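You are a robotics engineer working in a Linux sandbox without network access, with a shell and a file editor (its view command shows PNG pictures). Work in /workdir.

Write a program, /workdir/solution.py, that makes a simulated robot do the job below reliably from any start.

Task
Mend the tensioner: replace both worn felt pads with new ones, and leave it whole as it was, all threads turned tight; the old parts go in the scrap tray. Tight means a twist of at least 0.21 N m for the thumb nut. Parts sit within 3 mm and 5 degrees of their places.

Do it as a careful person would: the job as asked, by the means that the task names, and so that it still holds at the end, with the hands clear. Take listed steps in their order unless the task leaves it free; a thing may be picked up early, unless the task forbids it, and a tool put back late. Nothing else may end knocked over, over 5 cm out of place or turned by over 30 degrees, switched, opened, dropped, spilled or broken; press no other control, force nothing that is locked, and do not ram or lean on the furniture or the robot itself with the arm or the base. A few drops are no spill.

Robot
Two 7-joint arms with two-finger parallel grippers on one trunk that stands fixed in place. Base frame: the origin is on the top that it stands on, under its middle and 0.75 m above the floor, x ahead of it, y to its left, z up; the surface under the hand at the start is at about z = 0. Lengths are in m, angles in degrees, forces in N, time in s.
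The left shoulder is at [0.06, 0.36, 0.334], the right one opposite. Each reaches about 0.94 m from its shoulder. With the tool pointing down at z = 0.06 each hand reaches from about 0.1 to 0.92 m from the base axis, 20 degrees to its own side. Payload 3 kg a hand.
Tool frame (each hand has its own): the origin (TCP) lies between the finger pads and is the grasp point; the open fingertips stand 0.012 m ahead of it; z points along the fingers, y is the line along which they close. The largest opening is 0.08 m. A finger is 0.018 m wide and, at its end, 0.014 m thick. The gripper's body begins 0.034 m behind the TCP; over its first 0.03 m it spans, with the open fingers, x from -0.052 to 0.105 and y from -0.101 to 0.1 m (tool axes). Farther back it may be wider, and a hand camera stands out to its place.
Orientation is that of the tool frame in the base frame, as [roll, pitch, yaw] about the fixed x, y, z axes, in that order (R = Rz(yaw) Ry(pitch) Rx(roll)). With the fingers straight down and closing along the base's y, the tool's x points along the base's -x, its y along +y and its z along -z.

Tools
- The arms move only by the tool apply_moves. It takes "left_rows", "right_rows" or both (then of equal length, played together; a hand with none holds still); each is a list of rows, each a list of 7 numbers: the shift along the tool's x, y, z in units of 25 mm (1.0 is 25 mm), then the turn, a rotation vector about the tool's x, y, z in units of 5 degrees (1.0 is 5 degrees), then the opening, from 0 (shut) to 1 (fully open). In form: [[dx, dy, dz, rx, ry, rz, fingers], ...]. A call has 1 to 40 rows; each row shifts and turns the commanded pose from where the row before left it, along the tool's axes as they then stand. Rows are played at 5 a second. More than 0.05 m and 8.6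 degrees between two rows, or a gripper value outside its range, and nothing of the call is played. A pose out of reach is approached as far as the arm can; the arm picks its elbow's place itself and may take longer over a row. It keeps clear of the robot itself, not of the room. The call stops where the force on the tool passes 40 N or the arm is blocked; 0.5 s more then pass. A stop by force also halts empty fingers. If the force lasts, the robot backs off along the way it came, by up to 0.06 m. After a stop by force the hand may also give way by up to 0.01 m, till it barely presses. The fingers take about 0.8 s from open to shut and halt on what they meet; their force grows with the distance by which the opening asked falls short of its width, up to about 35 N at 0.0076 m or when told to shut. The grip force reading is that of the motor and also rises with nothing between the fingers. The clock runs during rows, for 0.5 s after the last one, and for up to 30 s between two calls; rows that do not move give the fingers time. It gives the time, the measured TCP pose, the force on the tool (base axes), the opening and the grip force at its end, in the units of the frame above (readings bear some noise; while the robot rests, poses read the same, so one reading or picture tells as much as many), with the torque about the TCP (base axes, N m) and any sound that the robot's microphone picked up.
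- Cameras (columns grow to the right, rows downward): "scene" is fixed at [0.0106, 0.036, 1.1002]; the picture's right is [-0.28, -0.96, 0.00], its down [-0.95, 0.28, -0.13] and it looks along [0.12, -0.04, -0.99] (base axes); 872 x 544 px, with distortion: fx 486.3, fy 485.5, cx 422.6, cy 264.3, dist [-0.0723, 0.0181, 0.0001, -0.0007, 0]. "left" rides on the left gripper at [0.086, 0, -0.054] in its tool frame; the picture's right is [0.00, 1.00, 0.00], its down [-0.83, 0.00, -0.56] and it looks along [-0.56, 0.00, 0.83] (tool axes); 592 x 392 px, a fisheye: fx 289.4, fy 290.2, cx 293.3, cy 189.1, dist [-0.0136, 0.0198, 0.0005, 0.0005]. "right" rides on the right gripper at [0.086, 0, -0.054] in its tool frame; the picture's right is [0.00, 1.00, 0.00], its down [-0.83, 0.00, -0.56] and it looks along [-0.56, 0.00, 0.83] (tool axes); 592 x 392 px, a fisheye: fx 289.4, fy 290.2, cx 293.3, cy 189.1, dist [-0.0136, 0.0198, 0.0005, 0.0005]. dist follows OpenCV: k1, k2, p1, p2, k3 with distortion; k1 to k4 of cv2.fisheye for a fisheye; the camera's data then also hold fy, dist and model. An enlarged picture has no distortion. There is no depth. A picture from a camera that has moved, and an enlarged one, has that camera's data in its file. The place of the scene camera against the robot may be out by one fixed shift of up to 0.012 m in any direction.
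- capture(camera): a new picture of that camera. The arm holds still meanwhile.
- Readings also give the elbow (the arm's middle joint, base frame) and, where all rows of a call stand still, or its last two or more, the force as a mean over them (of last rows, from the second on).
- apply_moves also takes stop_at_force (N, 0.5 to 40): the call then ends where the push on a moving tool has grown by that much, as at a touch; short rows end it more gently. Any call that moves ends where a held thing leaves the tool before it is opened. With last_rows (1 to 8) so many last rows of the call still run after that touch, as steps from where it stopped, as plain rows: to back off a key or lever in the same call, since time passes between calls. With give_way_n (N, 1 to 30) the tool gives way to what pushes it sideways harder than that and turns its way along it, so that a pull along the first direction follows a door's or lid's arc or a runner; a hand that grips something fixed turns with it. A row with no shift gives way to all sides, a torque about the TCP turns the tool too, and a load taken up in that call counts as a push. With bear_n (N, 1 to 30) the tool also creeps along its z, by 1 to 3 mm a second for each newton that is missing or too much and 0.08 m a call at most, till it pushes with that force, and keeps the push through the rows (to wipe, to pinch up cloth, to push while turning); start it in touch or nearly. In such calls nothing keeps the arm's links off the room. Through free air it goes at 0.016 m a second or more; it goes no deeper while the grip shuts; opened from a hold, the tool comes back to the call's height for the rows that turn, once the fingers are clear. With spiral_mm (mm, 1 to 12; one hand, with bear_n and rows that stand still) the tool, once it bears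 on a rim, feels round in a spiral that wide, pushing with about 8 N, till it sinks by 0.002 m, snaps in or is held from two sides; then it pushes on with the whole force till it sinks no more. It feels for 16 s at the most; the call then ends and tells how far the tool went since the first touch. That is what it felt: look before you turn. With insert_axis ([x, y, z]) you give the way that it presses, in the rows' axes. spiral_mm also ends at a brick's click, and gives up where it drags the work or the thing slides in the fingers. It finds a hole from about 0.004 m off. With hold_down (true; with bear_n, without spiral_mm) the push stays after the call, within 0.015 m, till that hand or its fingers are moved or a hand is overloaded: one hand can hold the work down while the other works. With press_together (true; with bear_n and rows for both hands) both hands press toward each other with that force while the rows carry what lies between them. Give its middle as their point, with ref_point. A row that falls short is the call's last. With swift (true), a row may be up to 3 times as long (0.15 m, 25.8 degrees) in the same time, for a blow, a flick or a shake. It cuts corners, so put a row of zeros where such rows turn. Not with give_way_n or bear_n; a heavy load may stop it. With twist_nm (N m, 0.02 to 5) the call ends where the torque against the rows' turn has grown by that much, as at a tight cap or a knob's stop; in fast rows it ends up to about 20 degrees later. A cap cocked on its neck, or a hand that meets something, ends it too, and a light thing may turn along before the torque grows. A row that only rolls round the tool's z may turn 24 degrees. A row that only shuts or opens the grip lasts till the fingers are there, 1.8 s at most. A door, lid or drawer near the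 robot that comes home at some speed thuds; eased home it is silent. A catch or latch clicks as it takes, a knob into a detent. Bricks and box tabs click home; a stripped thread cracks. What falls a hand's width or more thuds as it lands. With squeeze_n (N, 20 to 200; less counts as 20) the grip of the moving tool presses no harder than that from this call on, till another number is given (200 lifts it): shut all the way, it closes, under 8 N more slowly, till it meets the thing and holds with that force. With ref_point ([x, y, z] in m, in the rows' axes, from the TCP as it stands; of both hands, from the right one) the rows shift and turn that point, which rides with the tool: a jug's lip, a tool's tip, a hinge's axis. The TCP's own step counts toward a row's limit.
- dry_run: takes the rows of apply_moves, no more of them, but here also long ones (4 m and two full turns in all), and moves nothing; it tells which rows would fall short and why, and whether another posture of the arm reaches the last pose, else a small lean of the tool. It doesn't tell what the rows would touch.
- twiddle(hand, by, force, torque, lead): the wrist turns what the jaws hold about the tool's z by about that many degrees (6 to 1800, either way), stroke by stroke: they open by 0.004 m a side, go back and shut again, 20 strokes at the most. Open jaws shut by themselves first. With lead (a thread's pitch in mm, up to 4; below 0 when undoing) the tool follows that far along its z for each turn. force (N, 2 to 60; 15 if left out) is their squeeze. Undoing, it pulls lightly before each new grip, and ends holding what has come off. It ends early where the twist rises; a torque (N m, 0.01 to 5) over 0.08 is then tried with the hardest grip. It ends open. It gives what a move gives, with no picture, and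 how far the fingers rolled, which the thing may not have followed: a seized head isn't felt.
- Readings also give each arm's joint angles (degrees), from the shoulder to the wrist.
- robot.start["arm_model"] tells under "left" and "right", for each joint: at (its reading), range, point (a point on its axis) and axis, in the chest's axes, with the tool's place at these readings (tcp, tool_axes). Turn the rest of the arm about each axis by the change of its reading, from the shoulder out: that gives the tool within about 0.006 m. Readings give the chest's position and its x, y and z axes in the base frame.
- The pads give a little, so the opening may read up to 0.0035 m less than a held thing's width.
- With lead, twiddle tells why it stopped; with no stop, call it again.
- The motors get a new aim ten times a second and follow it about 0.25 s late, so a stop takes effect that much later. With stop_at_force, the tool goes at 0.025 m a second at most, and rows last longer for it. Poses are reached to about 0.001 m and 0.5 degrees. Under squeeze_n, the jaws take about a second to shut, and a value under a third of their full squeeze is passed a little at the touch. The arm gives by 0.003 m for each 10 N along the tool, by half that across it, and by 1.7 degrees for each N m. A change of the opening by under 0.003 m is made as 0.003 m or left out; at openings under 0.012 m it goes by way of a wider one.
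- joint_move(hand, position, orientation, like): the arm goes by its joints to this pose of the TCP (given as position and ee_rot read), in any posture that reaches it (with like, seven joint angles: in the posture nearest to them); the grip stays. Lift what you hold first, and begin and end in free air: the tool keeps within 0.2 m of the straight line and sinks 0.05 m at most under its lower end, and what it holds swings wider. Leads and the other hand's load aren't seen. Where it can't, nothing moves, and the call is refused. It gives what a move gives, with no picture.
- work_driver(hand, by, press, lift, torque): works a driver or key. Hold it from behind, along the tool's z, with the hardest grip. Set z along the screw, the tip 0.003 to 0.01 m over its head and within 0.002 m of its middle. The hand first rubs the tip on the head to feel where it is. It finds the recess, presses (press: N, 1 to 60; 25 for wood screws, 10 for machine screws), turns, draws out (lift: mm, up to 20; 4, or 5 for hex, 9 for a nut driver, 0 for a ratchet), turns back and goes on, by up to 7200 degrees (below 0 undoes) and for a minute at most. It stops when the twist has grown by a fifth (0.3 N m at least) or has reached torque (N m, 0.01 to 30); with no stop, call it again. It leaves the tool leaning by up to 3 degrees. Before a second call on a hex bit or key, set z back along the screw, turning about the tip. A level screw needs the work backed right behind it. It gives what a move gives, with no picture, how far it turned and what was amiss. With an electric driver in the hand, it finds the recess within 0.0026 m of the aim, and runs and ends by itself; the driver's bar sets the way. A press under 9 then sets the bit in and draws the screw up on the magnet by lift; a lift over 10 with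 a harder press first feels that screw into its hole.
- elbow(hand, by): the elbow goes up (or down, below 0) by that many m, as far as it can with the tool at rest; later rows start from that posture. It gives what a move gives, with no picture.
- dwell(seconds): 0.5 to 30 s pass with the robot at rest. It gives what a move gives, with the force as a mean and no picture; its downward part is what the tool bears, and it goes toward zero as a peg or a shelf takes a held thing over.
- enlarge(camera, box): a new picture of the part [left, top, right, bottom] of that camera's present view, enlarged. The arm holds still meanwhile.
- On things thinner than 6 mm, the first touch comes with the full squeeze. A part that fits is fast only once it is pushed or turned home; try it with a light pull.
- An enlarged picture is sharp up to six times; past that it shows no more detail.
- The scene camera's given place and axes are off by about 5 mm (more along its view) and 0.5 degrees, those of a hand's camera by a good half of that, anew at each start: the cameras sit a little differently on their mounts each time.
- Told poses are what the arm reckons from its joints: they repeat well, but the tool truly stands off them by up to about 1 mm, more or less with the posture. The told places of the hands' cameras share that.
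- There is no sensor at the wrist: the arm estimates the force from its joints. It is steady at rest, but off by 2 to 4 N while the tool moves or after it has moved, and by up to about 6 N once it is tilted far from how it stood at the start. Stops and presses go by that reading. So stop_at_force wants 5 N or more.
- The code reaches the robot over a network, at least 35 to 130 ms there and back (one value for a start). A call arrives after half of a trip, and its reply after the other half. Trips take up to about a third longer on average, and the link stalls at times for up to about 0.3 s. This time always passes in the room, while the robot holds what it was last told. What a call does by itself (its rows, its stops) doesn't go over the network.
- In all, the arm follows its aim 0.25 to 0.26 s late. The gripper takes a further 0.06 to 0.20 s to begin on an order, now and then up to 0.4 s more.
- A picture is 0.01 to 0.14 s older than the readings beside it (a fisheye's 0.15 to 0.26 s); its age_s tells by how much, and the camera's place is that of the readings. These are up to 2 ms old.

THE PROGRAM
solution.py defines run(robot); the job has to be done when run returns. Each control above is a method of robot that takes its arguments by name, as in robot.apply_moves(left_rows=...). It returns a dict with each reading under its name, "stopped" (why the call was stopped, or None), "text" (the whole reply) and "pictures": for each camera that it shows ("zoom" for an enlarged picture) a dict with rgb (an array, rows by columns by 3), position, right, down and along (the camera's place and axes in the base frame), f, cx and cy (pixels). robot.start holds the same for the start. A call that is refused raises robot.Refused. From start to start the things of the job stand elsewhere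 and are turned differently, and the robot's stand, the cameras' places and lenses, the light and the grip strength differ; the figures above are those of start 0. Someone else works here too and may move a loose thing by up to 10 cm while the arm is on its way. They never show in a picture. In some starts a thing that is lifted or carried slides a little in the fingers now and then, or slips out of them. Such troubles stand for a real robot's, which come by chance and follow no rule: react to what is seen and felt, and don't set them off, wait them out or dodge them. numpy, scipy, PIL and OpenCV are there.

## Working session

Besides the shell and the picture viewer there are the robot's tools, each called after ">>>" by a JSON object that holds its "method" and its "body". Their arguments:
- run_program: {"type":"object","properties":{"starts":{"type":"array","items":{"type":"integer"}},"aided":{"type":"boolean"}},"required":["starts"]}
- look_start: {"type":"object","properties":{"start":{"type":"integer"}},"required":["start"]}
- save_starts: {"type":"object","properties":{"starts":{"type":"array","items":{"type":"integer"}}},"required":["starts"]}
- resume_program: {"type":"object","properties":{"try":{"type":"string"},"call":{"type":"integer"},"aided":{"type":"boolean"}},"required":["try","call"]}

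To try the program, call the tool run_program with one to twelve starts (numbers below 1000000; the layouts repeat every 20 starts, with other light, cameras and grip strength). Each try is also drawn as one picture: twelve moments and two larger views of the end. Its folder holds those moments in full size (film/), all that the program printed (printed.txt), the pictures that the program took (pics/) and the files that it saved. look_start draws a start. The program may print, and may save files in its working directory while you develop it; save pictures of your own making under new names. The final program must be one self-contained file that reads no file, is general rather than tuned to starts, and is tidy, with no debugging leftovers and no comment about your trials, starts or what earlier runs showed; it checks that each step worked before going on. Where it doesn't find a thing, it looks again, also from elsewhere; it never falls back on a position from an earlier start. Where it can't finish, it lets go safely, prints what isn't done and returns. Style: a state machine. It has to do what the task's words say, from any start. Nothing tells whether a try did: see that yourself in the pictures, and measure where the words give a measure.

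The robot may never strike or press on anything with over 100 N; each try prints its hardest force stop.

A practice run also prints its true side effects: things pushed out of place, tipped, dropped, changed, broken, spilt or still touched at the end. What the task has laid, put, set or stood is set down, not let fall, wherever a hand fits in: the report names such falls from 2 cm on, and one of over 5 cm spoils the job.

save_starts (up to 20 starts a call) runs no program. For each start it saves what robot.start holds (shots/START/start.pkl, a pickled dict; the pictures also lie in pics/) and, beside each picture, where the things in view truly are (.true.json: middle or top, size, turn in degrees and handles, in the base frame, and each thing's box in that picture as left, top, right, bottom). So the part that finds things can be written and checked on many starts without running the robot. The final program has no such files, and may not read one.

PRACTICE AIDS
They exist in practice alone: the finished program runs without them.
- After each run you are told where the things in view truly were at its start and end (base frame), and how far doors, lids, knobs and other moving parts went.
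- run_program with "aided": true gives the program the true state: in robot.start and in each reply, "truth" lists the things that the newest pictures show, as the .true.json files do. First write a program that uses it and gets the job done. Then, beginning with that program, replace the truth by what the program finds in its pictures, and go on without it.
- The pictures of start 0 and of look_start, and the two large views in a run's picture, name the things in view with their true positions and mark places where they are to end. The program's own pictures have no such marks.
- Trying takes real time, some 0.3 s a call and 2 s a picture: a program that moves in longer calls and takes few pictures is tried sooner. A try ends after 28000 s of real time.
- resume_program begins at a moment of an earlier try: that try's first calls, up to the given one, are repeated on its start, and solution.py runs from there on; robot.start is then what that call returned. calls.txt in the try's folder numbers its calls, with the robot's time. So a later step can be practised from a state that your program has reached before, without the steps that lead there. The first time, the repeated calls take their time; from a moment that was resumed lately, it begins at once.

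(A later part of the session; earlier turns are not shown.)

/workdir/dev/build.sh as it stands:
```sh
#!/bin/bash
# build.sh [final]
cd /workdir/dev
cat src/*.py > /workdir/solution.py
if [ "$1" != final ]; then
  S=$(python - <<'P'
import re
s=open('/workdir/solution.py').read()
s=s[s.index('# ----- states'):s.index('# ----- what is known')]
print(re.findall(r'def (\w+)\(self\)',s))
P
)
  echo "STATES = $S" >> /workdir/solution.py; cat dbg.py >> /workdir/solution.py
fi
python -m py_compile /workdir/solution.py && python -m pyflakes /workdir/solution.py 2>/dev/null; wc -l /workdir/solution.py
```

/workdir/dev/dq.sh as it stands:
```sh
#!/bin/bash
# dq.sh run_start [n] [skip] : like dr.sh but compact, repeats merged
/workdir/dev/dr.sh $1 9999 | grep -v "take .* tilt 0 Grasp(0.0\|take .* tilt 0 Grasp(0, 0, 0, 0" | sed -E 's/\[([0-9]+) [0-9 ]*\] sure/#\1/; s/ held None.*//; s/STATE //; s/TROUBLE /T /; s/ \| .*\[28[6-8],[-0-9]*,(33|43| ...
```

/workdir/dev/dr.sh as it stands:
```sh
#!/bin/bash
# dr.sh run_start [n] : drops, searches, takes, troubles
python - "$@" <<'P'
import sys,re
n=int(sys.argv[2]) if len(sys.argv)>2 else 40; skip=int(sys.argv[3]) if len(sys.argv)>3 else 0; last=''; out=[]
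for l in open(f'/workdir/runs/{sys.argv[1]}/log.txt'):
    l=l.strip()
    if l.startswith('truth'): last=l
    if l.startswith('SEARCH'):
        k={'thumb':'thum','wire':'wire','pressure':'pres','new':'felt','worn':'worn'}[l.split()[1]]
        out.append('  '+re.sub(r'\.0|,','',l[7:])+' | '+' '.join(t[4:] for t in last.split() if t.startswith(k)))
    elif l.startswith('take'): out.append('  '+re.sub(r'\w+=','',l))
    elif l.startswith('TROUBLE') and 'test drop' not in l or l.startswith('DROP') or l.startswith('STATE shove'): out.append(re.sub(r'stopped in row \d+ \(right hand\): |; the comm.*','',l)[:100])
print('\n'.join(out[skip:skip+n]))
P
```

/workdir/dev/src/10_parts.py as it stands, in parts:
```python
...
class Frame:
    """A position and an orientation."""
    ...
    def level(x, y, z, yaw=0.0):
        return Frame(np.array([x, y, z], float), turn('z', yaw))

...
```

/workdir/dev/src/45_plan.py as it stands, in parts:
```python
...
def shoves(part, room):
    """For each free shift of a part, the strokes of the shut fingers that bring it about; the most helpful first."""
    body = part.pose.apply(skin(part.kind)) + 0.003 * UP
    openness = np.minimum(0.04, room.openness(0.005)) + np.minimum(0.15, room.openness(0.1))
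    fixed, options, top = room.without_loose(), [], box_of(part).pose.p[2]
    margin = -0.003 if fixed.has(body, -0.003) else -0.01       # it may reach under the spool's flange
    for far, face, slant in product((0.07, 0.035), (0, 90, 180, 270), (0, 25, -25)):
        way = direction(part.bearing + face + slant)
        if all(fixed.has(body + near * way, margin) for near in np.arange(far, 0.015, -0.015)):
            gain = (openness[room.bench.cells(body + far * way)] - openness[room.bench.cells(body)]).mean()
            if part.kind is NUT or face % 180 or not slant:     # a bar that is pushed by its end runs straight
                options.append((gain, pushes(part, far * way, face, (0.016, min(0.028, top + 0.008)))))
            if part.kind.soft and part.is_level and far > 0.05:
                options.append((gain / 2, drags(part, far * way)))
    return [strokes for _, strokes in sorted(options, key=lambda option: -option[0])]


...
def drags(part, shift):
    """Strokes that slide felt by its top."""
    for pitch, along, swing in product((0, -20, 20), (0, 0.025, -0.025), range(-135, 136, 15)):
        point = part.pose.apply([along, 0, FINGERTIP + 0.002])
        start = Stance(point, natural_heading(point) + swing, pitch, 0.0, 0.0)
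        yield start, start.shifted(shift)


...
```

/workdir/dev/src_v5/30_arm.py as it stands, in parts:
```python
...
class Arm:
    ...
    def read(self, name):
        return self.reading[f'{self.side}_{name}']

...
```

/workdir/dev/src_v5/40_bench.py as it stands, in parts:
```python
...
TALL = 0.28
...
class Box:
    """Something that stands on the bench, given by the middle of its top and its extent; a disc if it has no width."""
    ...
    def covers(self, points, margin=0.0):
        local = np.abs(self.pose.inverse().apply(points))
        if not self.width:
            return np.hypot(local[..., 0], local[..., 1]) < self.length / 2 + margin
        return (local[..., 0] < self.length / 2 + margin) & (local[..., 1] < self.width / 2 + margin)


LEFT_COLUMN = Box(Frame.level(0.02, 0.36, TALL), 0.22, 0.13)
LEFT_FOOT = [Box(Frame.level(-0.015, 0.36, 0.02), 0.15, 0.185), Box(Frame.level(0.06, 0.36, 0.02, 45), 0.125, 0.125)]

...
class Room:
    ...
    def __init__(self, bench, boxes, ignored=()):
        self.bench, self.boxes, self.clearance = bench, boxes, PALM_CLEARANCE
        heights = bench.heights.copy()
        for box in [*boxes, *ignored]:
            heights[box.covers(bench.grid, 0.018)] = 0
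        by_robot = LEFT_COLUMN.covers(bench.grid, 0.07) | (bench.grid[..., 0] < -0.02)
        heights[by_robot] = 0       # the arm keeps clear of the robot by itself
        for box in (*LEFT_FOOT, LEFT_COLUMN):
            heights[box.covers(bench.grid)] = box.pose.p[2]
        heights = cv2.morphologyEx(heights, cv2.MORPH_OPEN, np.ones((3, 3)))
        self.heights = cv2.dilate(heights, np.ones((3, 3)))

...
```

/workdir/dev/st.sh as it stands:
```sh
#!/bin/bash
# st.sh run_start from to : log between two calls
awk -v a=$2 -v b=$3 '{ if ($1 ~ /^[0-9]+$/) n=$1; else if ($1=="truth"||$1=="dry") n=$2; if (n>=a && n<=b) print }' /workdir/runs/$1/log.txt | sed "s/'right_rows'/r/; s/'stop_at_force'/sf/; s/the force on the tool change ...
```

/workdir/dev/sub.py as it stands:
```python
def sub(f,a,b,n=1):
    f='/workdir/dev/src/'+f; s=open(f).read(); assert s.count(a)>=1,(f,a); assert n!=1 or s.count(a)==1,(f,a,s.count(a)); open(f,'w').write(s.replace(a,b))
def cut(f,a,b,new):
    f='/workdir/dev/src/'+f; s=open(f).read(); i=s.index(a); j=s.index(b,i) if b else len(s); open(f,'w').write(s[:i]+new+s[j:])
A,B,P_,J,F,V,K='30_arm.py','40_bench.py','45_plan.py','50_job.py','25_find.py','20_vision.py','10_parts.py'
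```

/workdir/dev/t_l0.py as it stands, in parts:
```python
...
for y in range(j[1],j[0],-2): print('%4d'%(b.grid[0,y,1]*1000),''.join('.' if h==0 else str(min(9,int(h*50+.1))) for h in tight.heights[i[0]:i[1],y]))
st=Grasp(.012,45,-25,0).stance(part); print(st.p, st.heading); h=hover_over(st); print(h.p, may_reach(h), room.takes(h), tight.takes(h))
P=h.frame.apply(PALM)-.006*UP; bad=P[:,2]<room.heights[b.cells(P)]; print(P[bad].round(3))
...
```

```bash
cd /workdir/dev; sed -i 's/st=Grasp(.012,45,-25,0)/st=Grasp(-.012,45,-25,180) if abs(part.bearing)<90 and 0 else min((Grasp(a,45,-25,f).stance(part) for a in (.012,-.012) for f in (0,180)),key=lambda s: apart(s.p,(.047,.224))+abs(s.heading+115)); st=st if isinstance(st,Stance) else st/; s/else st.stance(part)/else st/' t_l0.py; sed -i '/^i,j=b.cells/,+1d' t_l0.py; python t_l0.py 053_start620 291 | tail -8; grep "   dry 2[4-7]" ../runs/053_start620/log.txt | awk '{print $3,$4,$6,$7}' | uniq | tr '\n' ' '
```

```text
-0.012 30 40 0 h50 gap158 reach True palm True fing True True
0 45 40 0 h65 gap161 reach True palm False fing True True
-0.024 30 40 0 h50 gap166 reach True palm True fing True True
0.012 45 40 0 h65 gap154 reach True palm False fing True False
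-0.012 45 40 0 h65 gap168 reach True palm False fing True True
[0.04767584 0.22274053 0.01717926] -115.26643586531746
[0.03417725 0.1941407  0.12      ] True False True
[[0.001 0.054 0.131]]
[59.0, 228.0, [-115.0, -19.0, [59.0, 228.0, [-115.0, -25.0, [47.0, 224.0, [-115.0, -19.0, [59.0, 228.0, [-115.0, -10.0, [47.0, 224.0, [-115.0, -10.0, [70.0, 232.0, [-115.0, -10.0, [59.0, 228.0, [-115.0, -19.0, [47.0, 224.0, [-130.0, -25.0, [59.0, 228.0, [-115.0, -25.0, [36.0, 220.0, [-130.0, -19.0, [47.0, 224.0, [-115.0, -19.0, [70.0, 232.0, [-115.0, -19.0, [47.0, 224.0, [50.0, 30.0, [36.0, 220.0, [-130.0, -25.0, [70.0, 232.0, [-115.0, -25.0, [36.0, 220.0, [50.0, 30.0, [42.0, 163.0, [-165.0, 0.0, [-112.0, 211.0, [-165.0, 0.0, 
```

```bash
cd /workdir/dev/src; python - <<'E'
exec(open('../sub.py').read())
sub(B,"""LEFT_COLUMN = Box(Frame.level(0.02, 0.36, TALL), 0.22, 0.13)
LEFT_FOOT =""","""CAMERA_POST = Box(Frame.level(0, 0, TALL), 0.08)
LEFT_COLUMN = Box(Frame.level(0.02, 0.36, TALL), 0.22, 0.13)
LEFT_FOOT =""")
sub(B,"""        by_robot = LEFT_COLUMN.covers(bench.grid, 0.07) | (bench.grid[..., 0] < -0.02)
        heights[by_robot] = 0       # the arm keeps clear of the robot by itself
        for box in (*LEFT_FOOT, LEFT_COLUMN):
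""","""        by_robot = LEFT_COLUMN.covers(bench.grid, 0.07) | CAMERA_POST.covers(bench.grid, 0.05)
        heights[by_robot | (bench.grid[..., 0] < -0.02)] = 0    # the arm keeps clear of the robot by itself
        for box in (*LEFT_FOOT, LEFT_COLUMN, CAMERA_POST):
""")
sub(P_,"options.append((gain / 2, drags(part, far * way)))","options.append((gain / 10, drags(part, far * way)))     # the fingers mostly slide over it")
E
cd ..; ./build.sh; grep -n "STATE" ../runs/049_start728/log.txt | tail -4 | cut -c1-120; grep -c STATE ../runs/049_start728/log.txt;  grep STATE ../runs/049_start728/log.txt | awk '{print $2}' | tail -60 | tr '\n' ' '; ./dq.sh 049_start728 200 | wc -l; grep TROUBLE ../runs/049_start728/log.txt | tail -5 | cut -c1-120
```

```text
2143 /workdir/solution.py
1962:STATE decide call 1675 t2305 held None ['new', 'new', 'pressure', 'wire'] ['off', 'off'] [-1, -1] loose [('thumb nu
1963:STATE fetch call 1675 t2305 held None ['new', 'new', 'pressure', 'wire'] ['off', 'off'] [-1, -1] loose [('thumb nut
1980:STATE give_up call 1689 t2319 held thumb nut ['new', 'new', 'pressure', 'wire'] ['off', 'off'] [-1, -1] loose [('th
1983:STATE set_aside call 1691 t2321 held thumb nut ['new', 'new', 'pressure', 'wire'] ['off', 'off'] [-1, -1] loose [('
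249
set_aside decide fetch decide start_nut set_aside decide fetch decide start_nut set_aside decide fetch decide start_nut set_aside decide fetch decide start_nut set_aside decide fetch decide start_nut set_aside decide fetch decide start_nut set_aside decide fetch decide start_nut set_aside decide fetch decide start_nut set_aside decide fetch decide start_nut set_aside decide fetch decide start_nut set_aside decide fetch decide start_nut set_aside decide fetch give_up set_aside 66
TROUBLE fetch 354 stopped in row 4 (right hand): the held thing left the tool; the commanded pose is now the measured on
TROUBLE set_aside 521 something lies where the pressure plate was to go
TROUBLE fetch 971 the fingers met something over the new pad
TROUBLE fetch 999 stopped in row 2 (right hand): the force on the tool passed its limit at 40 N (the readings are from a
TROUBLE fetch 1035 the fingers did not shut on the new pad
```

>>> {"method": "run_program", "body": {"starts": [620,640,660,680], "aided": true}}

```text
start 620: the program ran to its end; ended at 937 s after 598 calls; force stops 0; side effects: none; picture: runs/054_start620/film.png
truly, at the start (base frame, m): felt pad middle [0.059, 0.227, 0.005], turned -160.0 degrees; felt pad middle [0.285, 0.264, 0.005], turned -146.0 degrees; pressure plate middle [0.287, 0.08, 0.052], turned -90.0 degrees; wire guard middle [0.287, 0.08, 0.06], turned -90.0 degrees; thumb nut middle [0.287, 0.112, 0.072], turned -90.0 degrees; thumb nut middle [0.287, 0.048, 0.072], turned -90.0 degrees; worn felt pad middle [0.287, 0.08, 0.033], turned -90.0 degrees; worn felt pad middle [0.287, 0.08, 0.043], turned -90.0 degrees; scrap tray top [0.307, -0.21, 0.004], turned -90.0 degrees; leaflet middle [0.542, 0.116, 0.133],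 turned -90.0 degrees
truly, at the end (base frame, m): felt pad middle [0.288, 0.079, 0.033], turned -90.0 degrees; pressure plate middle [0.288, 0.08, 0.052], turned -90.0 degrees; wire guard middle [0.288, 0.079, 0.06], turned -90.0 degrees; thumb nut middle [0.287, 0.048, 0.072], turned -111.0 degrees; thumb nut middle [0.287, 0.112, 0.072], turned -111.0 degrees; worn felt pad middle [0.318, -0.234, 0.009], turned -180.0 degrees; worn felt pad middle [0.319, -0.185, 0.009], turned 0.0 degrees; scrap tray top [0.307, -0.21, 0.004], turned -90.0 degrees; scrap tray middle [0.307, -0.21, 0.014], turned -90.0 degrees
A thumb nut is tight, at 0.41 N m.
A thumb nut is tight, at 0.53 N m.
The tensioner is mended.

start 640: the program ran to its end; ended at 965 s after 623 calls; force stops 0; side effects: none; picture: runs/054_start640/film.png
truly, at the start (base frame, m): felt pad middle [0.059, 0.227, 0.005], turned -160.0 degrees; felt pad middle [0.285, 0.264, 0.005], turned -146.0 degrees; pressure plate middle [0.287, 0.08, 0.052], turned -90.0 degrees; wire guard middle [0.287, 0.08, 0.06], turned -90.0 degrees; thumb nut middle [0.287, 0.112, 0.072], turned -90.0 degrees; thumb nut middle [0.287, 0.048, 0.072], turned -90.0 degrees; worn felt pad middle [0.287, 0.08, 0.033], turned -90.0 degrees; worn felt pad middle [0.287, 0.08, 0.043], turned -90.0 degrees; scrap tray top [0.307, -0.21, 0.004], turned -90.0 degrees; leaflet middle [0.542, 0.116, 0.133], turned -90.0 degrees; scrap tray middle [0.307, -0.21, 0.014], turned -90.0 degrees; stock carton middle [0.647, -0.44, 0.05], turned -87.0 degrees
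truly, at the end (base frame, m): felt pad middle [0.287, 0.08, 0.043], turned -89.0 degrees; felt pad middle [0.287, 0.08, 0.033], turned -90.0 degrees; pressure plate middle [0.287, 0.08, 0.052], turned -90.0 degrees; wire guard middle [0.287, 0.08, 0.06], turned -90.0 degrees; thumb nut middle [0.287, 0.048, 0.072], turned -107.0 degrees; thumb nut middle [0.287, 0.112, 0.072], turned 160.0 degrees; worn felt pad middle [0.304, -0.232, 0.009], turned 0.0 degrees; worn felt pad middle [0.319, -0.187, 0.009], turned 0.0 degrees; scrap tray top [0.307, -0.21, 0.004], turned -90.0 degrees; scrap tray middle [0.307, -0.21, 0.014], turned -90.0 degrees
A thumb nut is tight, at 0.43 N m.
A thumb nut is tight, at 0.46 N m.
The tensioner is mended.

start 660: the program ran to its end; ended at 915 s after 584 calls; force stops 0; side effects: none; picture: runs/054_start660/film.png
truly, at the start (base frame, m): felt pad middle [0.059, 0.227, 0.005], turned -160.0 degrees; felt pad middle [0.285, 0.264, 0.005], turned -146.0 degrees; pressure plate middle [0.287, 0.08, 0.052], turned -90.0 degrees; wire guard middle [0.287, 0.08, 0.06], turned -90.0 degrees; thumb nut middle [0.287, 0.112, 0.072], turned -90.0 degrees; thumb nut middle [0.287, 0.048, 0.072], turned -90.0 degrees; worn felt pad middle [0.287, 0.08, 0.033], turned -90.0 degrees; worn felt pad middle [0.287, 0.08, 0.043], turned -90.0 degrees; scrap tray top [0.307, -0.21, 0.004], turned -90.0 degrees; leaflet middle [0.542, 0.116, 0.133], turned -90.0 degrees; stock carton middle [0.647, -0.44, 0.05], turned -87.0 degrees
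truly, at the end (base frame, m): felt pad middle [0.287, 0.08, 0.033], turned -90.0 degrees; pressure plate middle [0.286, 0.08, 0.052], turned -90.0 degrees; wire guard middle [0.286, 0.08, 0.06], turned -90.0 degrees; thumb nut middle [0.287, 0.048, 0.072], turned -111.0 degrees; thumb nut middle [0.287, 0.112, 0.072], turned -117.0 degrees; worn felt pad middle [0.306, -0.236, 0.009], turned 179.0 degrees; worn felt pad middle [0.32, -0.186, 0.009], turned -1.0 degrees; scrap tray top [0.307, -0.21, 0.004], turned -90.0 degrees; scrap tray middle [0.307, -0.21, 0.014], turned -90.0 degrees
A thumb nut is tight, at 0.55 N m.
A thumb nut is tight, at 0.53 N m.
The tensioner is mended.

start 680: the program ran to its end; ended at 895 s after 581 calls; force stops 1, the hardest at 40 N; side effects: none; picture: runs/054_start680/film.png
truly, at the start (base frame, m): felt pad middle [0.059, 0.227, 0.005], turned -160.0 degrees; felt pad middle [0.285, 0.264, 0.005], turned -146.0 degrees; pressure plate middle [0.287, 0.08, 0.052], turned -90.0 degrees; wire guard middle [0.287, 0.08, 0.06], turned -90.0 degrees; thumb nut middle [0.287, 0.112, 0.072], turned -90.0 degrees; thumb nut middle [0.287, 0.048, 0.072], turned -90.0 degrees; worn felt pad middle [0.287, 0.08, 0.033], turned -90.0 degrees; worn felt pad middle [0.287, 0.08, 0.043], turned -90.0 degrees; scrap tray top [0.307, -0.21, 0.004], turned -90.0 degrees; leaflet middle [0.542, 0.116, 0.133], turned -90.0 degrees; stock carton middle [0.647, -0.44, 0.05], turned -87.0 degrees
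truly, at the end (base frame, m): felt pad middle [0.287, 0.079, 0.033], turned -90.0 degrees; pressure plate middle [0.288, 0.081, 0.052], turned -90.0 degrees; wire guard middle [0.288, 0.08, 0.06], turned -90.0 degrees; thumb nut middle [0.287, 0.048, 0.072], turned -112.0 degrees; thumb nut middle [0.287, 0.112, 0.072], turned -114.0 degrees; worn felt pad middle [0.304, -0.232, 0.009], turned 0.0 degrees; worn felt pad middle [0.319, -0.188, 0.009], turned 0.0 degrees; scrap tray top [0.307, -0.21, 0.004], turned -90.0 degrees; scrap tray middle [0.307, -0.21, 0.014], turned -90.0 degrees
A thumb nut is tight, at 0.46 N m.
A thumb nut is tight, at 0.45 N m.
The tensioner is mended.
```

```bash
cd /workdir/dev; for s in 620 640 660 680; do ./dq.sh 054_start$s 30 | cut -c1-110; done; ./st.sh 049_start728 1590 1650 "dry\|^   [0-9]" 230 | cut -c1-200 | sed -E 's/(truth [0-9]+).*(thum[^ ]* thum[^ ]*).*/\1 \2/' | head -30
```

```text
T set_aside 143 the held thing left the tool
  pressure plate #152 0.79 [457 -268 4] tilt 179 bearing -90 | [456,-268,4]/-90.0/0
T fetch 275 the fingers did not shut on the new pad
  new pad #290 0.73 [74 224 6] tilt 1 bearing -115
T set_aside 60 the held thing left the tool
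  thumb nut #69 0.70 [180 120 8] tilt 6 bearing -77 | [287,112,72]/-90.0/0 [180,119,8]/110.0/0
T fetch 274 the new pad has left the fingers
  new pad #297 0.80 [60 233 6] tilt 2 bearing -130
  take thumb nut tilt 0 Grasp(0, 0, 0, 30, 0, 0.016)
T fetch 253 the fingers did not shut on the new pad
  new pad #267 0.65 [64 223 7] tilt 178 bearing 66
  take new pad tilt 0 Grasp(0, 45, -25, 0, 0, 0.016)
T fetch 261 the fingers did not shut on the new pad
  new pad #275 0.62 [68 218 5] tilt 4 bearing -133
  take new pad tilt 4 Grasp(0.024, 15, 0, 0, 0, 0.016)
   truth 1594 thum[191,120,8]/74.0/0 thum[363,-65,8]/-56.0/0
  see 1594 thumb nut (190.0 120.5 16.0|0.0 0.0 -179.8) sup 1.00 r1.74 b0.43 g101 groove0.97
   truth 1598 thum[191,120,8]/74.0/0 thum[363,-65,8]/-56.0/0
  see 1598 thumb nut (189.5 120.7 16.0|0.0 0.0 -179.8) sup 1.00 r1.74 b0.43 g118 groove1.00
   truth 1601 thum[191,120,8]/74.0/0 thum[363,-65,8]/-56.0/0
  see 1601 thumb nut (190.2 120.6 16.0|0.0 0.0 -179.8) sup 1.00 r1.73 b0.44 g125 groove1.00
  take thumb nut tilt 0 Grasp(along=0,skew=0,pitch=0,flip=0,depth=0,play=0.016)
   truth 1611 thum[286,49,110]/-86.0/0 thum[363,-65,8]/-56.0/0
  see 1611 thumb nut (282.2 48.5 116.5|-0.1 4.8 20.3) sup 0.78 r1.28 b0.87 g258 groove0.99
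  hold True thumb nut (-4.4 0.4 -2.5|-0.0 4.7 0.0)
   truth 1613 thum[286,49,110]/-86.0/0 thum[363,-65,8]/-56.0/0
  see 1613 thumb nut (282.9 48.9 117.1|-0.1 4.0 20.3) sup 0.81 r1.28 b0.85 g259 groove1.00
  hold True thumb nut (-3.6 0.6 -1.8|-0.0 3.9 0.0)
   truth 1621 thum[192,120,8]/74.0/0 thum[363,-65,8]/-56.0/0
  see 1621 thumb nut (190.1 120.3 16.0|0.0 0.0 -179.8) sup 1.00 r1.73 b0.42 g108 groove0.99
   truth 1625 thum[192,120,8]/74.0/0 thum[363,-65,8]/-56.0/0
  see 1625 thumb nut (190.1 120.3 16.0|0.0 0.0 -179.8) sup 1.00 r1.74 b0.43 g114 groove0.97
   truth 1628 thum[192,120,8]/74.0/0 thum[363,-65,8]/-56.0/0
  see 1628 thumb nut (190.7 120.3 16.0|0.0 0.0 -179.8) sup 1.00 r1.73 b0.44 g121 groove1.00
  take thumb nut tilt 0 Grasp(along=0,skew=0,pitch=0,flip=0,depth=0,play=0.016)
   truth 1638 thum[287,48,112]/-86.0/0 thum[363,-65,8]/-56.0/0
  see 1638 thumb nut (281.8 46.9 117.2|-0.1 5.9 20.4) sup 0.72 r1.28 b0.87 g258 groove0.96
  hold True thumb nut (-5.4 0.2 -2.0|-0.0 5.6 0.0)
   truth 1640 thum[287,48,112]/-86.0/0 thum[363,-65,8]/-56.0/0
  see 1640 thumb nut (282.4 47.3 117.8|-0.1 5.3 20.4) sup 0.77 r1.28 b0.89 g259 groove0.99
  hold True thumb nut (-4.7 0.4 -1.4|-0.0 5.0 0.0)
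   truth 1648 thum[190,121,8]/74.0/0 thum[363,-65,8]/-56.0/0
  see 1648 thumb nut (189.0 121.0 16.0|0.0 0.0 -179.8) sup 1.00 r1.72 b0.43 g113 groove0.97
```

```bash
cd /workdir/dev; sed -n 1,60p ov.py; cat src/20_vision.py
```

```text
# ov.py rundir out cols cell [n or n:kindprefix]...   overlays of logged sightings
import pickle,glob,sys,json,os
for f in sorted(glob.glob('/workdir/dev/src/[0-4]*.py')): exec(open(f).read())
KINDS={k.name:k for k in (NUT,GUARD,PLATE,NEW_PAD,WORN_PAD,TRAY)}
def kind_of(s):
    k=KINDS[s['kind']]; return replace(k,width=s.get('w',k.width)) if k.soft else k
def load(d):
    return pickle.load(open(f'{d}/state.pkl','rb'))
def view(d,n,S=None):
    S=S or load(d); caps=[int(l.split()[0]) for l in open(f'{d}/calls.txt') if 'capture' in l]
    fs=sorted(glob.glob(f'{d}/pics/*_right.png'),key=lambda f:int(os.path.basename(f).split('_')[0]))[1:]; f=fs[caps.index(n)]
    P=json.load(open(f[:-3]+'json')); P['rgb']=cv2.imread(f)[:,:,::-1]
    v=View(P,S['mount'],S['mat']); v.raw=P['rgb']; return v
def draw(v,kind,pose,up=(),s=3,pad=25):
    e=Edges(v,kind,pose,2.5,up); im=cv2.resize(v.raw[:,:,::-1],None,fx=s,fy=s,interpolation=cv2.INTER_CUBIC).copy()
    if len(e.pixels)==0: return im
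    o,t=e.peaks()
    for p,oo,tt in zip(e.pixels,o,t): cv2.circle(im,tuple(((p+.5)*s-.5).round().astype(int).tolist()),2,(0,0,255) if abs(oo)>1 or tt<.2 else (255,0,0),-1)
    m=(e.pixels.min(0)+e.pixels.max(0))/2; h=np.ptp(e.pixels,axis=0).max()/2+pad
    a=np.maximum((m-h)*s,0).astype(int); b=((m+h)*s).astype(int)
    return im[a[1]:b[1],a[0]:b[0]]
def sheet(ims,out,cols,cell):
    rows=[]
    ims2=[]
    for im,t in ims:
        k=cell/max(im.shape[:2]); im=cv2.resize(im,None,fx=k,fy=k,interpolation=cv2.INTER_AREA)[:cell,:cell].copy(); cv2.putText(im,t,(4,14),0,.45,(255,0,255),1); ims2.append(im)
    for i in range(0,len(ims2),cols):
        r=ims2[i:i+cols]; o=np.zeros((max(x.shape[0] for x in r),cell*cols,3),np.uint8)
        for j,x in enumerate(r): o[:x.shape[0],j*cell:j*cell+x.shape[1]]=x
        rows.append(o)
    cv2.imwrite(out,np.vstack(rows))
if __name__=='__main__':
    out,cols,cell=sys.argv[1],int(sys.argv[2]),int(sys.argv[3]); ims=[]
    for a in sys.argv[4:]:
        if a.startswith('runs/'): d='/workdir/'+a; S=load(d); continue
        if a=='map':
            h=S['heights']; ims.append((cv2.applyColorMap(np.uint8(h[::-1,::-1]/.28*255),cv2.COLORMAP_JET).repeat(3,0).repeat(3,1),'map')); continue
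        n,_,k=a.partition(':'); n=int(n); v=view(d,n,S)
        ss=[s for s in S['seen'] if s['n']==n and s['kind'].startswith(k)] if k!='raw' else []
        if not ss: ims.append((v.raw[:,:,::-1].copy(),f'{d[-3:]} {n}'))
        for s in ss[:1]: ims.append((draw(v,kind_of(s),Frame(s['p'],s['R']),s['up']),f"{d[-3:]} {n} {s['kind']} {s['s']:.2f}"))
    sheet(ims,out,cols,cell)

# ---------------------------------------------------------------------------------------------
# Seeing: pictures, outlines, and fitting the one to the other
# ---------------------------------------------------------------------------------------------

# For each colour of part, the mix of red, green and blue in which it stands out, the mat being grey.
TONES = {'yellow': (0.5, 0.25, -0.75), 'grey': (1.0, -0.5, -0.5), 'red': (0.6, -0.3, -0.3)}


class View:
    """A picture of the hand's fisheye camera.

    mount is the error of the camera's told pose; the colours are scaled so that the mat is grey.
    """

    def __init__(self, picture, mount, mat_colour):
        self.rgb = cv2.GaussianBlur(picture['rgb'].astype(np.float32), (0, 0), 0.7)
        self.rgb /= np.float32(mat_colour)
        self.told = Frame(np.array(picture['position'], float),
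                          np.array([picture['right'], picture['down'], picture['along']], float).T)
        self.focal = np.array([picture['f'], picture['fy']])
        self.centre = np.array([picture['cx'], picture['cy']])
        self.dist = picture['dist']
        self.camera = self.told.nudged(mount)

    def project(self, points, camera=None):
        local = (camera or self.camera).inverse().apply(points)
        off_axis = np.maximum(np.hypot(local[..., 0], local[..., 1]), 1e-9)
        angle = np.arctan2(off_axis, local[..., 2])
        bent = angle * np.polyval([*self.dist[3::-1], 1.0], angle ** 2)
        return self.centre + self.focal * local[..., :2] * (bent / off_axis)[..., None]

    def shows(self, pixels):
        rows, columns = self.rgb.shape[:2]
        inside = ((pixels >= 3) & (pixels < [columns - 3, rows - 3])).all(-1)
        return inside & (np.linalg.norm(pixels - self.centre, axis=-1) < 0.5 * columns)

    def colours(self, pixels):
        grid = pixels.reshape(-1, pixels.shape[-2], 2).astype(np.float32)
        values = cv2.remap(self.rgb, grid, None, cv2.INTER_LINEAR, borderMode=cv2.BORDER_REPLICATE)
        return values.reshape(*pixels.shape[:-1], 3)


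def segment(a, b):
    length = np.linalg.norm(b - a)
    along = np.linspace(0.002, length - 0.002, max(2, int(length / 0.003)))[:, None]
    tangent = (b - a) / length
    return a + along * tangent, np.tile(tangent, (len(along), 1))


def arc(x, z, radius, start, end, count):
    angles = np.radians(start + (end - start) * (np.arange(count) + 0.5) / count)
    cos, sin = np.cos(angles), np.sin(angles)
    return (np.stack([x + radius * cos, radius * sin, np.full(count, z)], 1),
            np.sign(end - start) * np.stack([-sin, cos, np.zeros(count)], 1))


def outline(kind, eye):
    """Points and tangents of a part's silhouette and holes as seen from eye, in the part's frame.

    The part lies to the left of each tangent.
    """
    if kind is NUT:
        edges = [arc(0, -0.0003, 0.015, 0, 360, 36), arc(0, 0, 0.0042, 360, 0, 12)]
    else:
        half = np.array([kind.length / 2, kind.width / 2, 0.0])
        corners = [half * signs for signs in ([1, 1, 0], [-1, 1, 0], [-1, -1, 0], [1, -1, 0])]
        edges = []
        for a, b in zip(corners, corners[1:] + corners[:1]):
            middle = (a + b) / 2
            side_shows = (eye - middle) @ middle > 0 and kind is not PLATE
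            drop = kind.height * UP * side_shows
            edges.append(segment(a - drop, b - drop))
        if kind is not TRAY:
            edges += [arc(x, 0, HOLE_RADIUS, 360, 0, 14) for x in (-STUD_OFFSET, STUD_OFFSET)]
    return np.vstack([e[0] for e in edges]), np.vstack([e[1] for e in edges])


def hidden(points, eye, uprights):
    """Which points lie behind one of the upright cylinders (x, y, radius, top) as seen from eye."""
    behind = np.zeros(len(points), bool)
    for x, y, radius, top in uprights:
        reach = np.clip((top - points[:, 2]) / (eye[2] - points[:, 2]), 0, 1)
        ray = (eye - points)[:, :2] * reach[:, None]
        to_axis = np.array([x, y]) - points[:, :2]
        share = np.clip((to_axis * ray).sum(1) / ((ray ** 2).sum(1) + 1e-12), 0, 1)
        behind |= np.linalg.norm(to_axis - share[:, None] * ray, axis=1) < radius
    return behind


class Edges:
    """How strong an edge a picture has across each point of a part's outline, near a pose."""
    STEP = 0.5
    FAINT = 0.012

    def __init__(self, view, kind, pose, reach, uprights=()):
        eye = view.camera.p
        points, tangents = outline(kind, pose.inverse().apply(eye))
        pixels = view.project(pose.apply(points))
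        keep = view.shows(pixels) & ~hidden(pose.apply(points), eye, uprights)
        self.in_view = view.shows(pixels).mean()
        self.view, self.points, self.pixels = view, points[keep], pixels[keep]
        along = view.project(pose.apply(self.points + 1e-4 * tangents[keep])) - self.pixels
        along /= np.linalg.norm(along, axis=1, keepdims=True) + 1e-12
        self.normals = along[:, ::-1] * [-1, 1]
        self.offsets = np.arange(-reach, reach + 0.01, self.STEP)
        self.strength = np.zeros((len(self.points), len(self.offsets)))
        if len(self.points):
            across = np.arange(-reach - 1, reach + 1.01, self.STEP)
            lines = self.pixels[:, None] + across[:, None] * self.normals[:, None]
            profile = np.mean([view.colours(lines + k * along[:, None]) for k in (-1, 0, 1)], axis=0)
            tone = profile @ TONES[kind.colour]
            fall = np.maximum(0, tone[:, :-4] - tone[:, 4:]) / 2
            self.strength = fall / (profile[..., 1].mean(1, keepdims=True) + 30)

    def shifts(self, pose, mount=None):
        """How far each point moves across its edge when the pose and the mount change to these."""
        camera = None if mount is None else self.view.told.nudged(mount)
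        return ((self.view.project(pose.apply(self.points), camera) - self.pixels) * self.normals).sum(1)

    def peaks(self):
        """For each point the offset of the likeliest edge, and the trust in it."""
        s = self.strength
        inner = s[:, 1:-1]
        worth = (inner >= s[:, :-2]) * (inner > s[:, 2:]) * inner / (inner + 3 * self.FAINT)
        worth = worth * np.exp(-0.5 * (self.offsets[1:-1] / (0.6 * self.offsets[-1])) ** 2)
        rows, best = np.arange(len(s)), worth.argmax(1) + 1
        before, at, after = s[rows, best - 1], s[rows, best], s[rows, best + 1]
        fraction = np.clip((before - after) / np.minimum(2 * (before - 2 * at + after), -1e-9), -0.5, 0.5)
        trust = (worth.max(1) > 0) * at ** 2 / (at ** 2 + (2 * self.FAINT) ** 2)
        return self.offsets[best] + fraction * self.STEP, trust


def slopes(function, size):
    """Jacobian at zero of a function of a small step."""
    base = function(np.zeros(size))
    return np.stack([(function(step) - base) / 1e-5 for step in np.eye(size) * 1e-5], 1)


def vote(view, kind, pose, spans, uprights=()):
    """Of a grid of poses within spans (three shifts, three turns), the one best on the edges."""
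    spans = np.array([*spans[:3], *np.radians(spans[3:])])
    edges = Edges(view, kind, pose, 1, uprights)
    if len(edges.points) < 10:
        return pose
    gain = slopes(lambda step: edges.shifts(pose.nudged(step)), 6)
    sweep = np.abs(gain).max(0) * spans
    edges = Edges(view, kind, pose, min(40, np.ceil(sweep.sum()) + 2), uprights)
    counts = np.minimum(np.ceil(sweep / 1.2), 9).astype(int)
    grid = np.stack(np.meshgrid(*[np.linspace(-s, s, 2 * n + 1) for s, n in zip(spans, counts)]), -1)
    grid = grid.reshape(-1, 6)
    columns = np.rint((grid @ gain.T - edges.offsets[0]) / edges.STEP).astype(int)
    worth = edges.strength / (edges.strength + 3 * edges.FAINT)
    scores = worth[np.arange(len(gain)), np.clip(columns, 0, len(edges.offsets) - 1)].mean(1)
    return pose.nudged(grid[scores.argmax()])


def robust_step(gain, offsets, trust, scatter, so_far):
    """Least-squares step that brings edge points onto their edges, deaf to stray ones.

    scatter holds how far each unknown is expected to stray, so_far how far it has strayed.
    """
    step, prior = np.zeros(len(scatter)), np.diag(1 / np.maximum(scatter, 1e-9) ** 2)
    for tolerance in (3.0, 1.5, 0.8, 0.6, 0.6):
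        weights = trust / (1 + ((offsets - gain @ step) / tolerance) ** 2) ** 2
        step = np.linalg.solve((gain.T * weights) @ gain + prior, (gain.T * weights) @ offsets - prior @ so_far)
    return step


def support(view, kind, pose, uprights=()):
    """The share of a part's outline that lies on an edge of the picture."""
    edges = Edges(view, kind, pose, 2.5, uprights)
    if len(edges.points) < 10 or edges.in_view < 0.6:
        return 0.0
    offsets, trust = edges.peaks()
    tolerance = max(1.0, 0.0005 * view.focal[0] / np.linalg.norm(view.camera.p - pose.p))
    return float(np.mean((np.abs(offsets) < tolerance) * np.minimum(1, trust / 0.3)))


def fit(view, kind, pose, scatter, uprights=()):
    """Refine a pose that is right to a few pixels; scatter (shifts, turns) is how unsure it is."""
    scatter = np.array([*scatter[:3], *np.radians(scatter[3:])])
    so_far = np.zeros(6)
    for reach in (4, 3, 2.5):
        edges = Edges(view, kind, pose, reach, uprights)
        if len(edges.points) < 10:
            break
        gain = slopes(lambda step: edges.shifts(pose.nudged(step)), 6)
        step = robust_step(gain, *edges.peaks(), scatter, so_far)
        pose, so_far = pose.nudged(step), so_far + step
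    return pose


def calibrate(views, pose, uprights):
    """The camera's mount and the guard's pose, from pictures of the guard taken from all round."""
    mount, so_far = np.zeros(6), np.zeros(12)
    scatter = np.array([0.01, 0.01, 0.0002, 0, 0, 0.05, 0.003, 0.003, 0.003, 0.006, 0.006, 0.006])
    seen = []
    for view in views:
        view.camera = view.told
        rough = vote(view, GUARD, pose, (0.009, 0.009, 0, 0, 0, 3), uprights(pose))
        rough = vote(view, GUARD, rough, (0.002, 0.002, 0.008, 0, 0, 0), uprights(rough))
        seen.append(fit(view, GUARD, rough, (0.003, 0.003, 0.003, 0.5, 0.5, 1), uprights(rough)))
    for _ in range(4):
        edges = [Edges(view, GUARD, at, 2.5, uprights(at)) for view, at in zip(views, seen)]

        def shifts(step):
            return np.concatenate([e.shifts(pose.nudged(step[:6]), mount + step[6:]) for e in edges])

        offsets, trust = (np.concatenate(column) for column in zip(*[e.peaks() for e in edges]))
        offsets = offsets - shifts(np.zeros(12))
        gain = slopes(shifts, 12)
        guess = np.linalg.solve((gain.T * trust) @ gain + np.diag(1 / np.maximum(scatter, 1e-9) ** 2),
                                (gain.T * trust) @ offsets - so_far / np.maximum(scatter, 1e-9) ** 2)
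        step = guess + robust_step(gain, offsets - gain @ guess, trust, scatter, so_far + guess)
        pose, mount, so_far = pose.nudged(step[:6]), mount + step[6:], so_far + step
        for view in views:
            view.camera = view.told.nudged(mount)
        seen = [pose] * len(views)
    return mount, pose
```

```bash
cd /workdir/dev; python ov.py /tmp/a.png 3 480 runs/049_start728 1611 1638 1611:raw; ls -la /tmp/a.png
```

```text
-rw-r--r-- 1 agent agent 619178 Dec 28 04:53 /tmp/a.png
```

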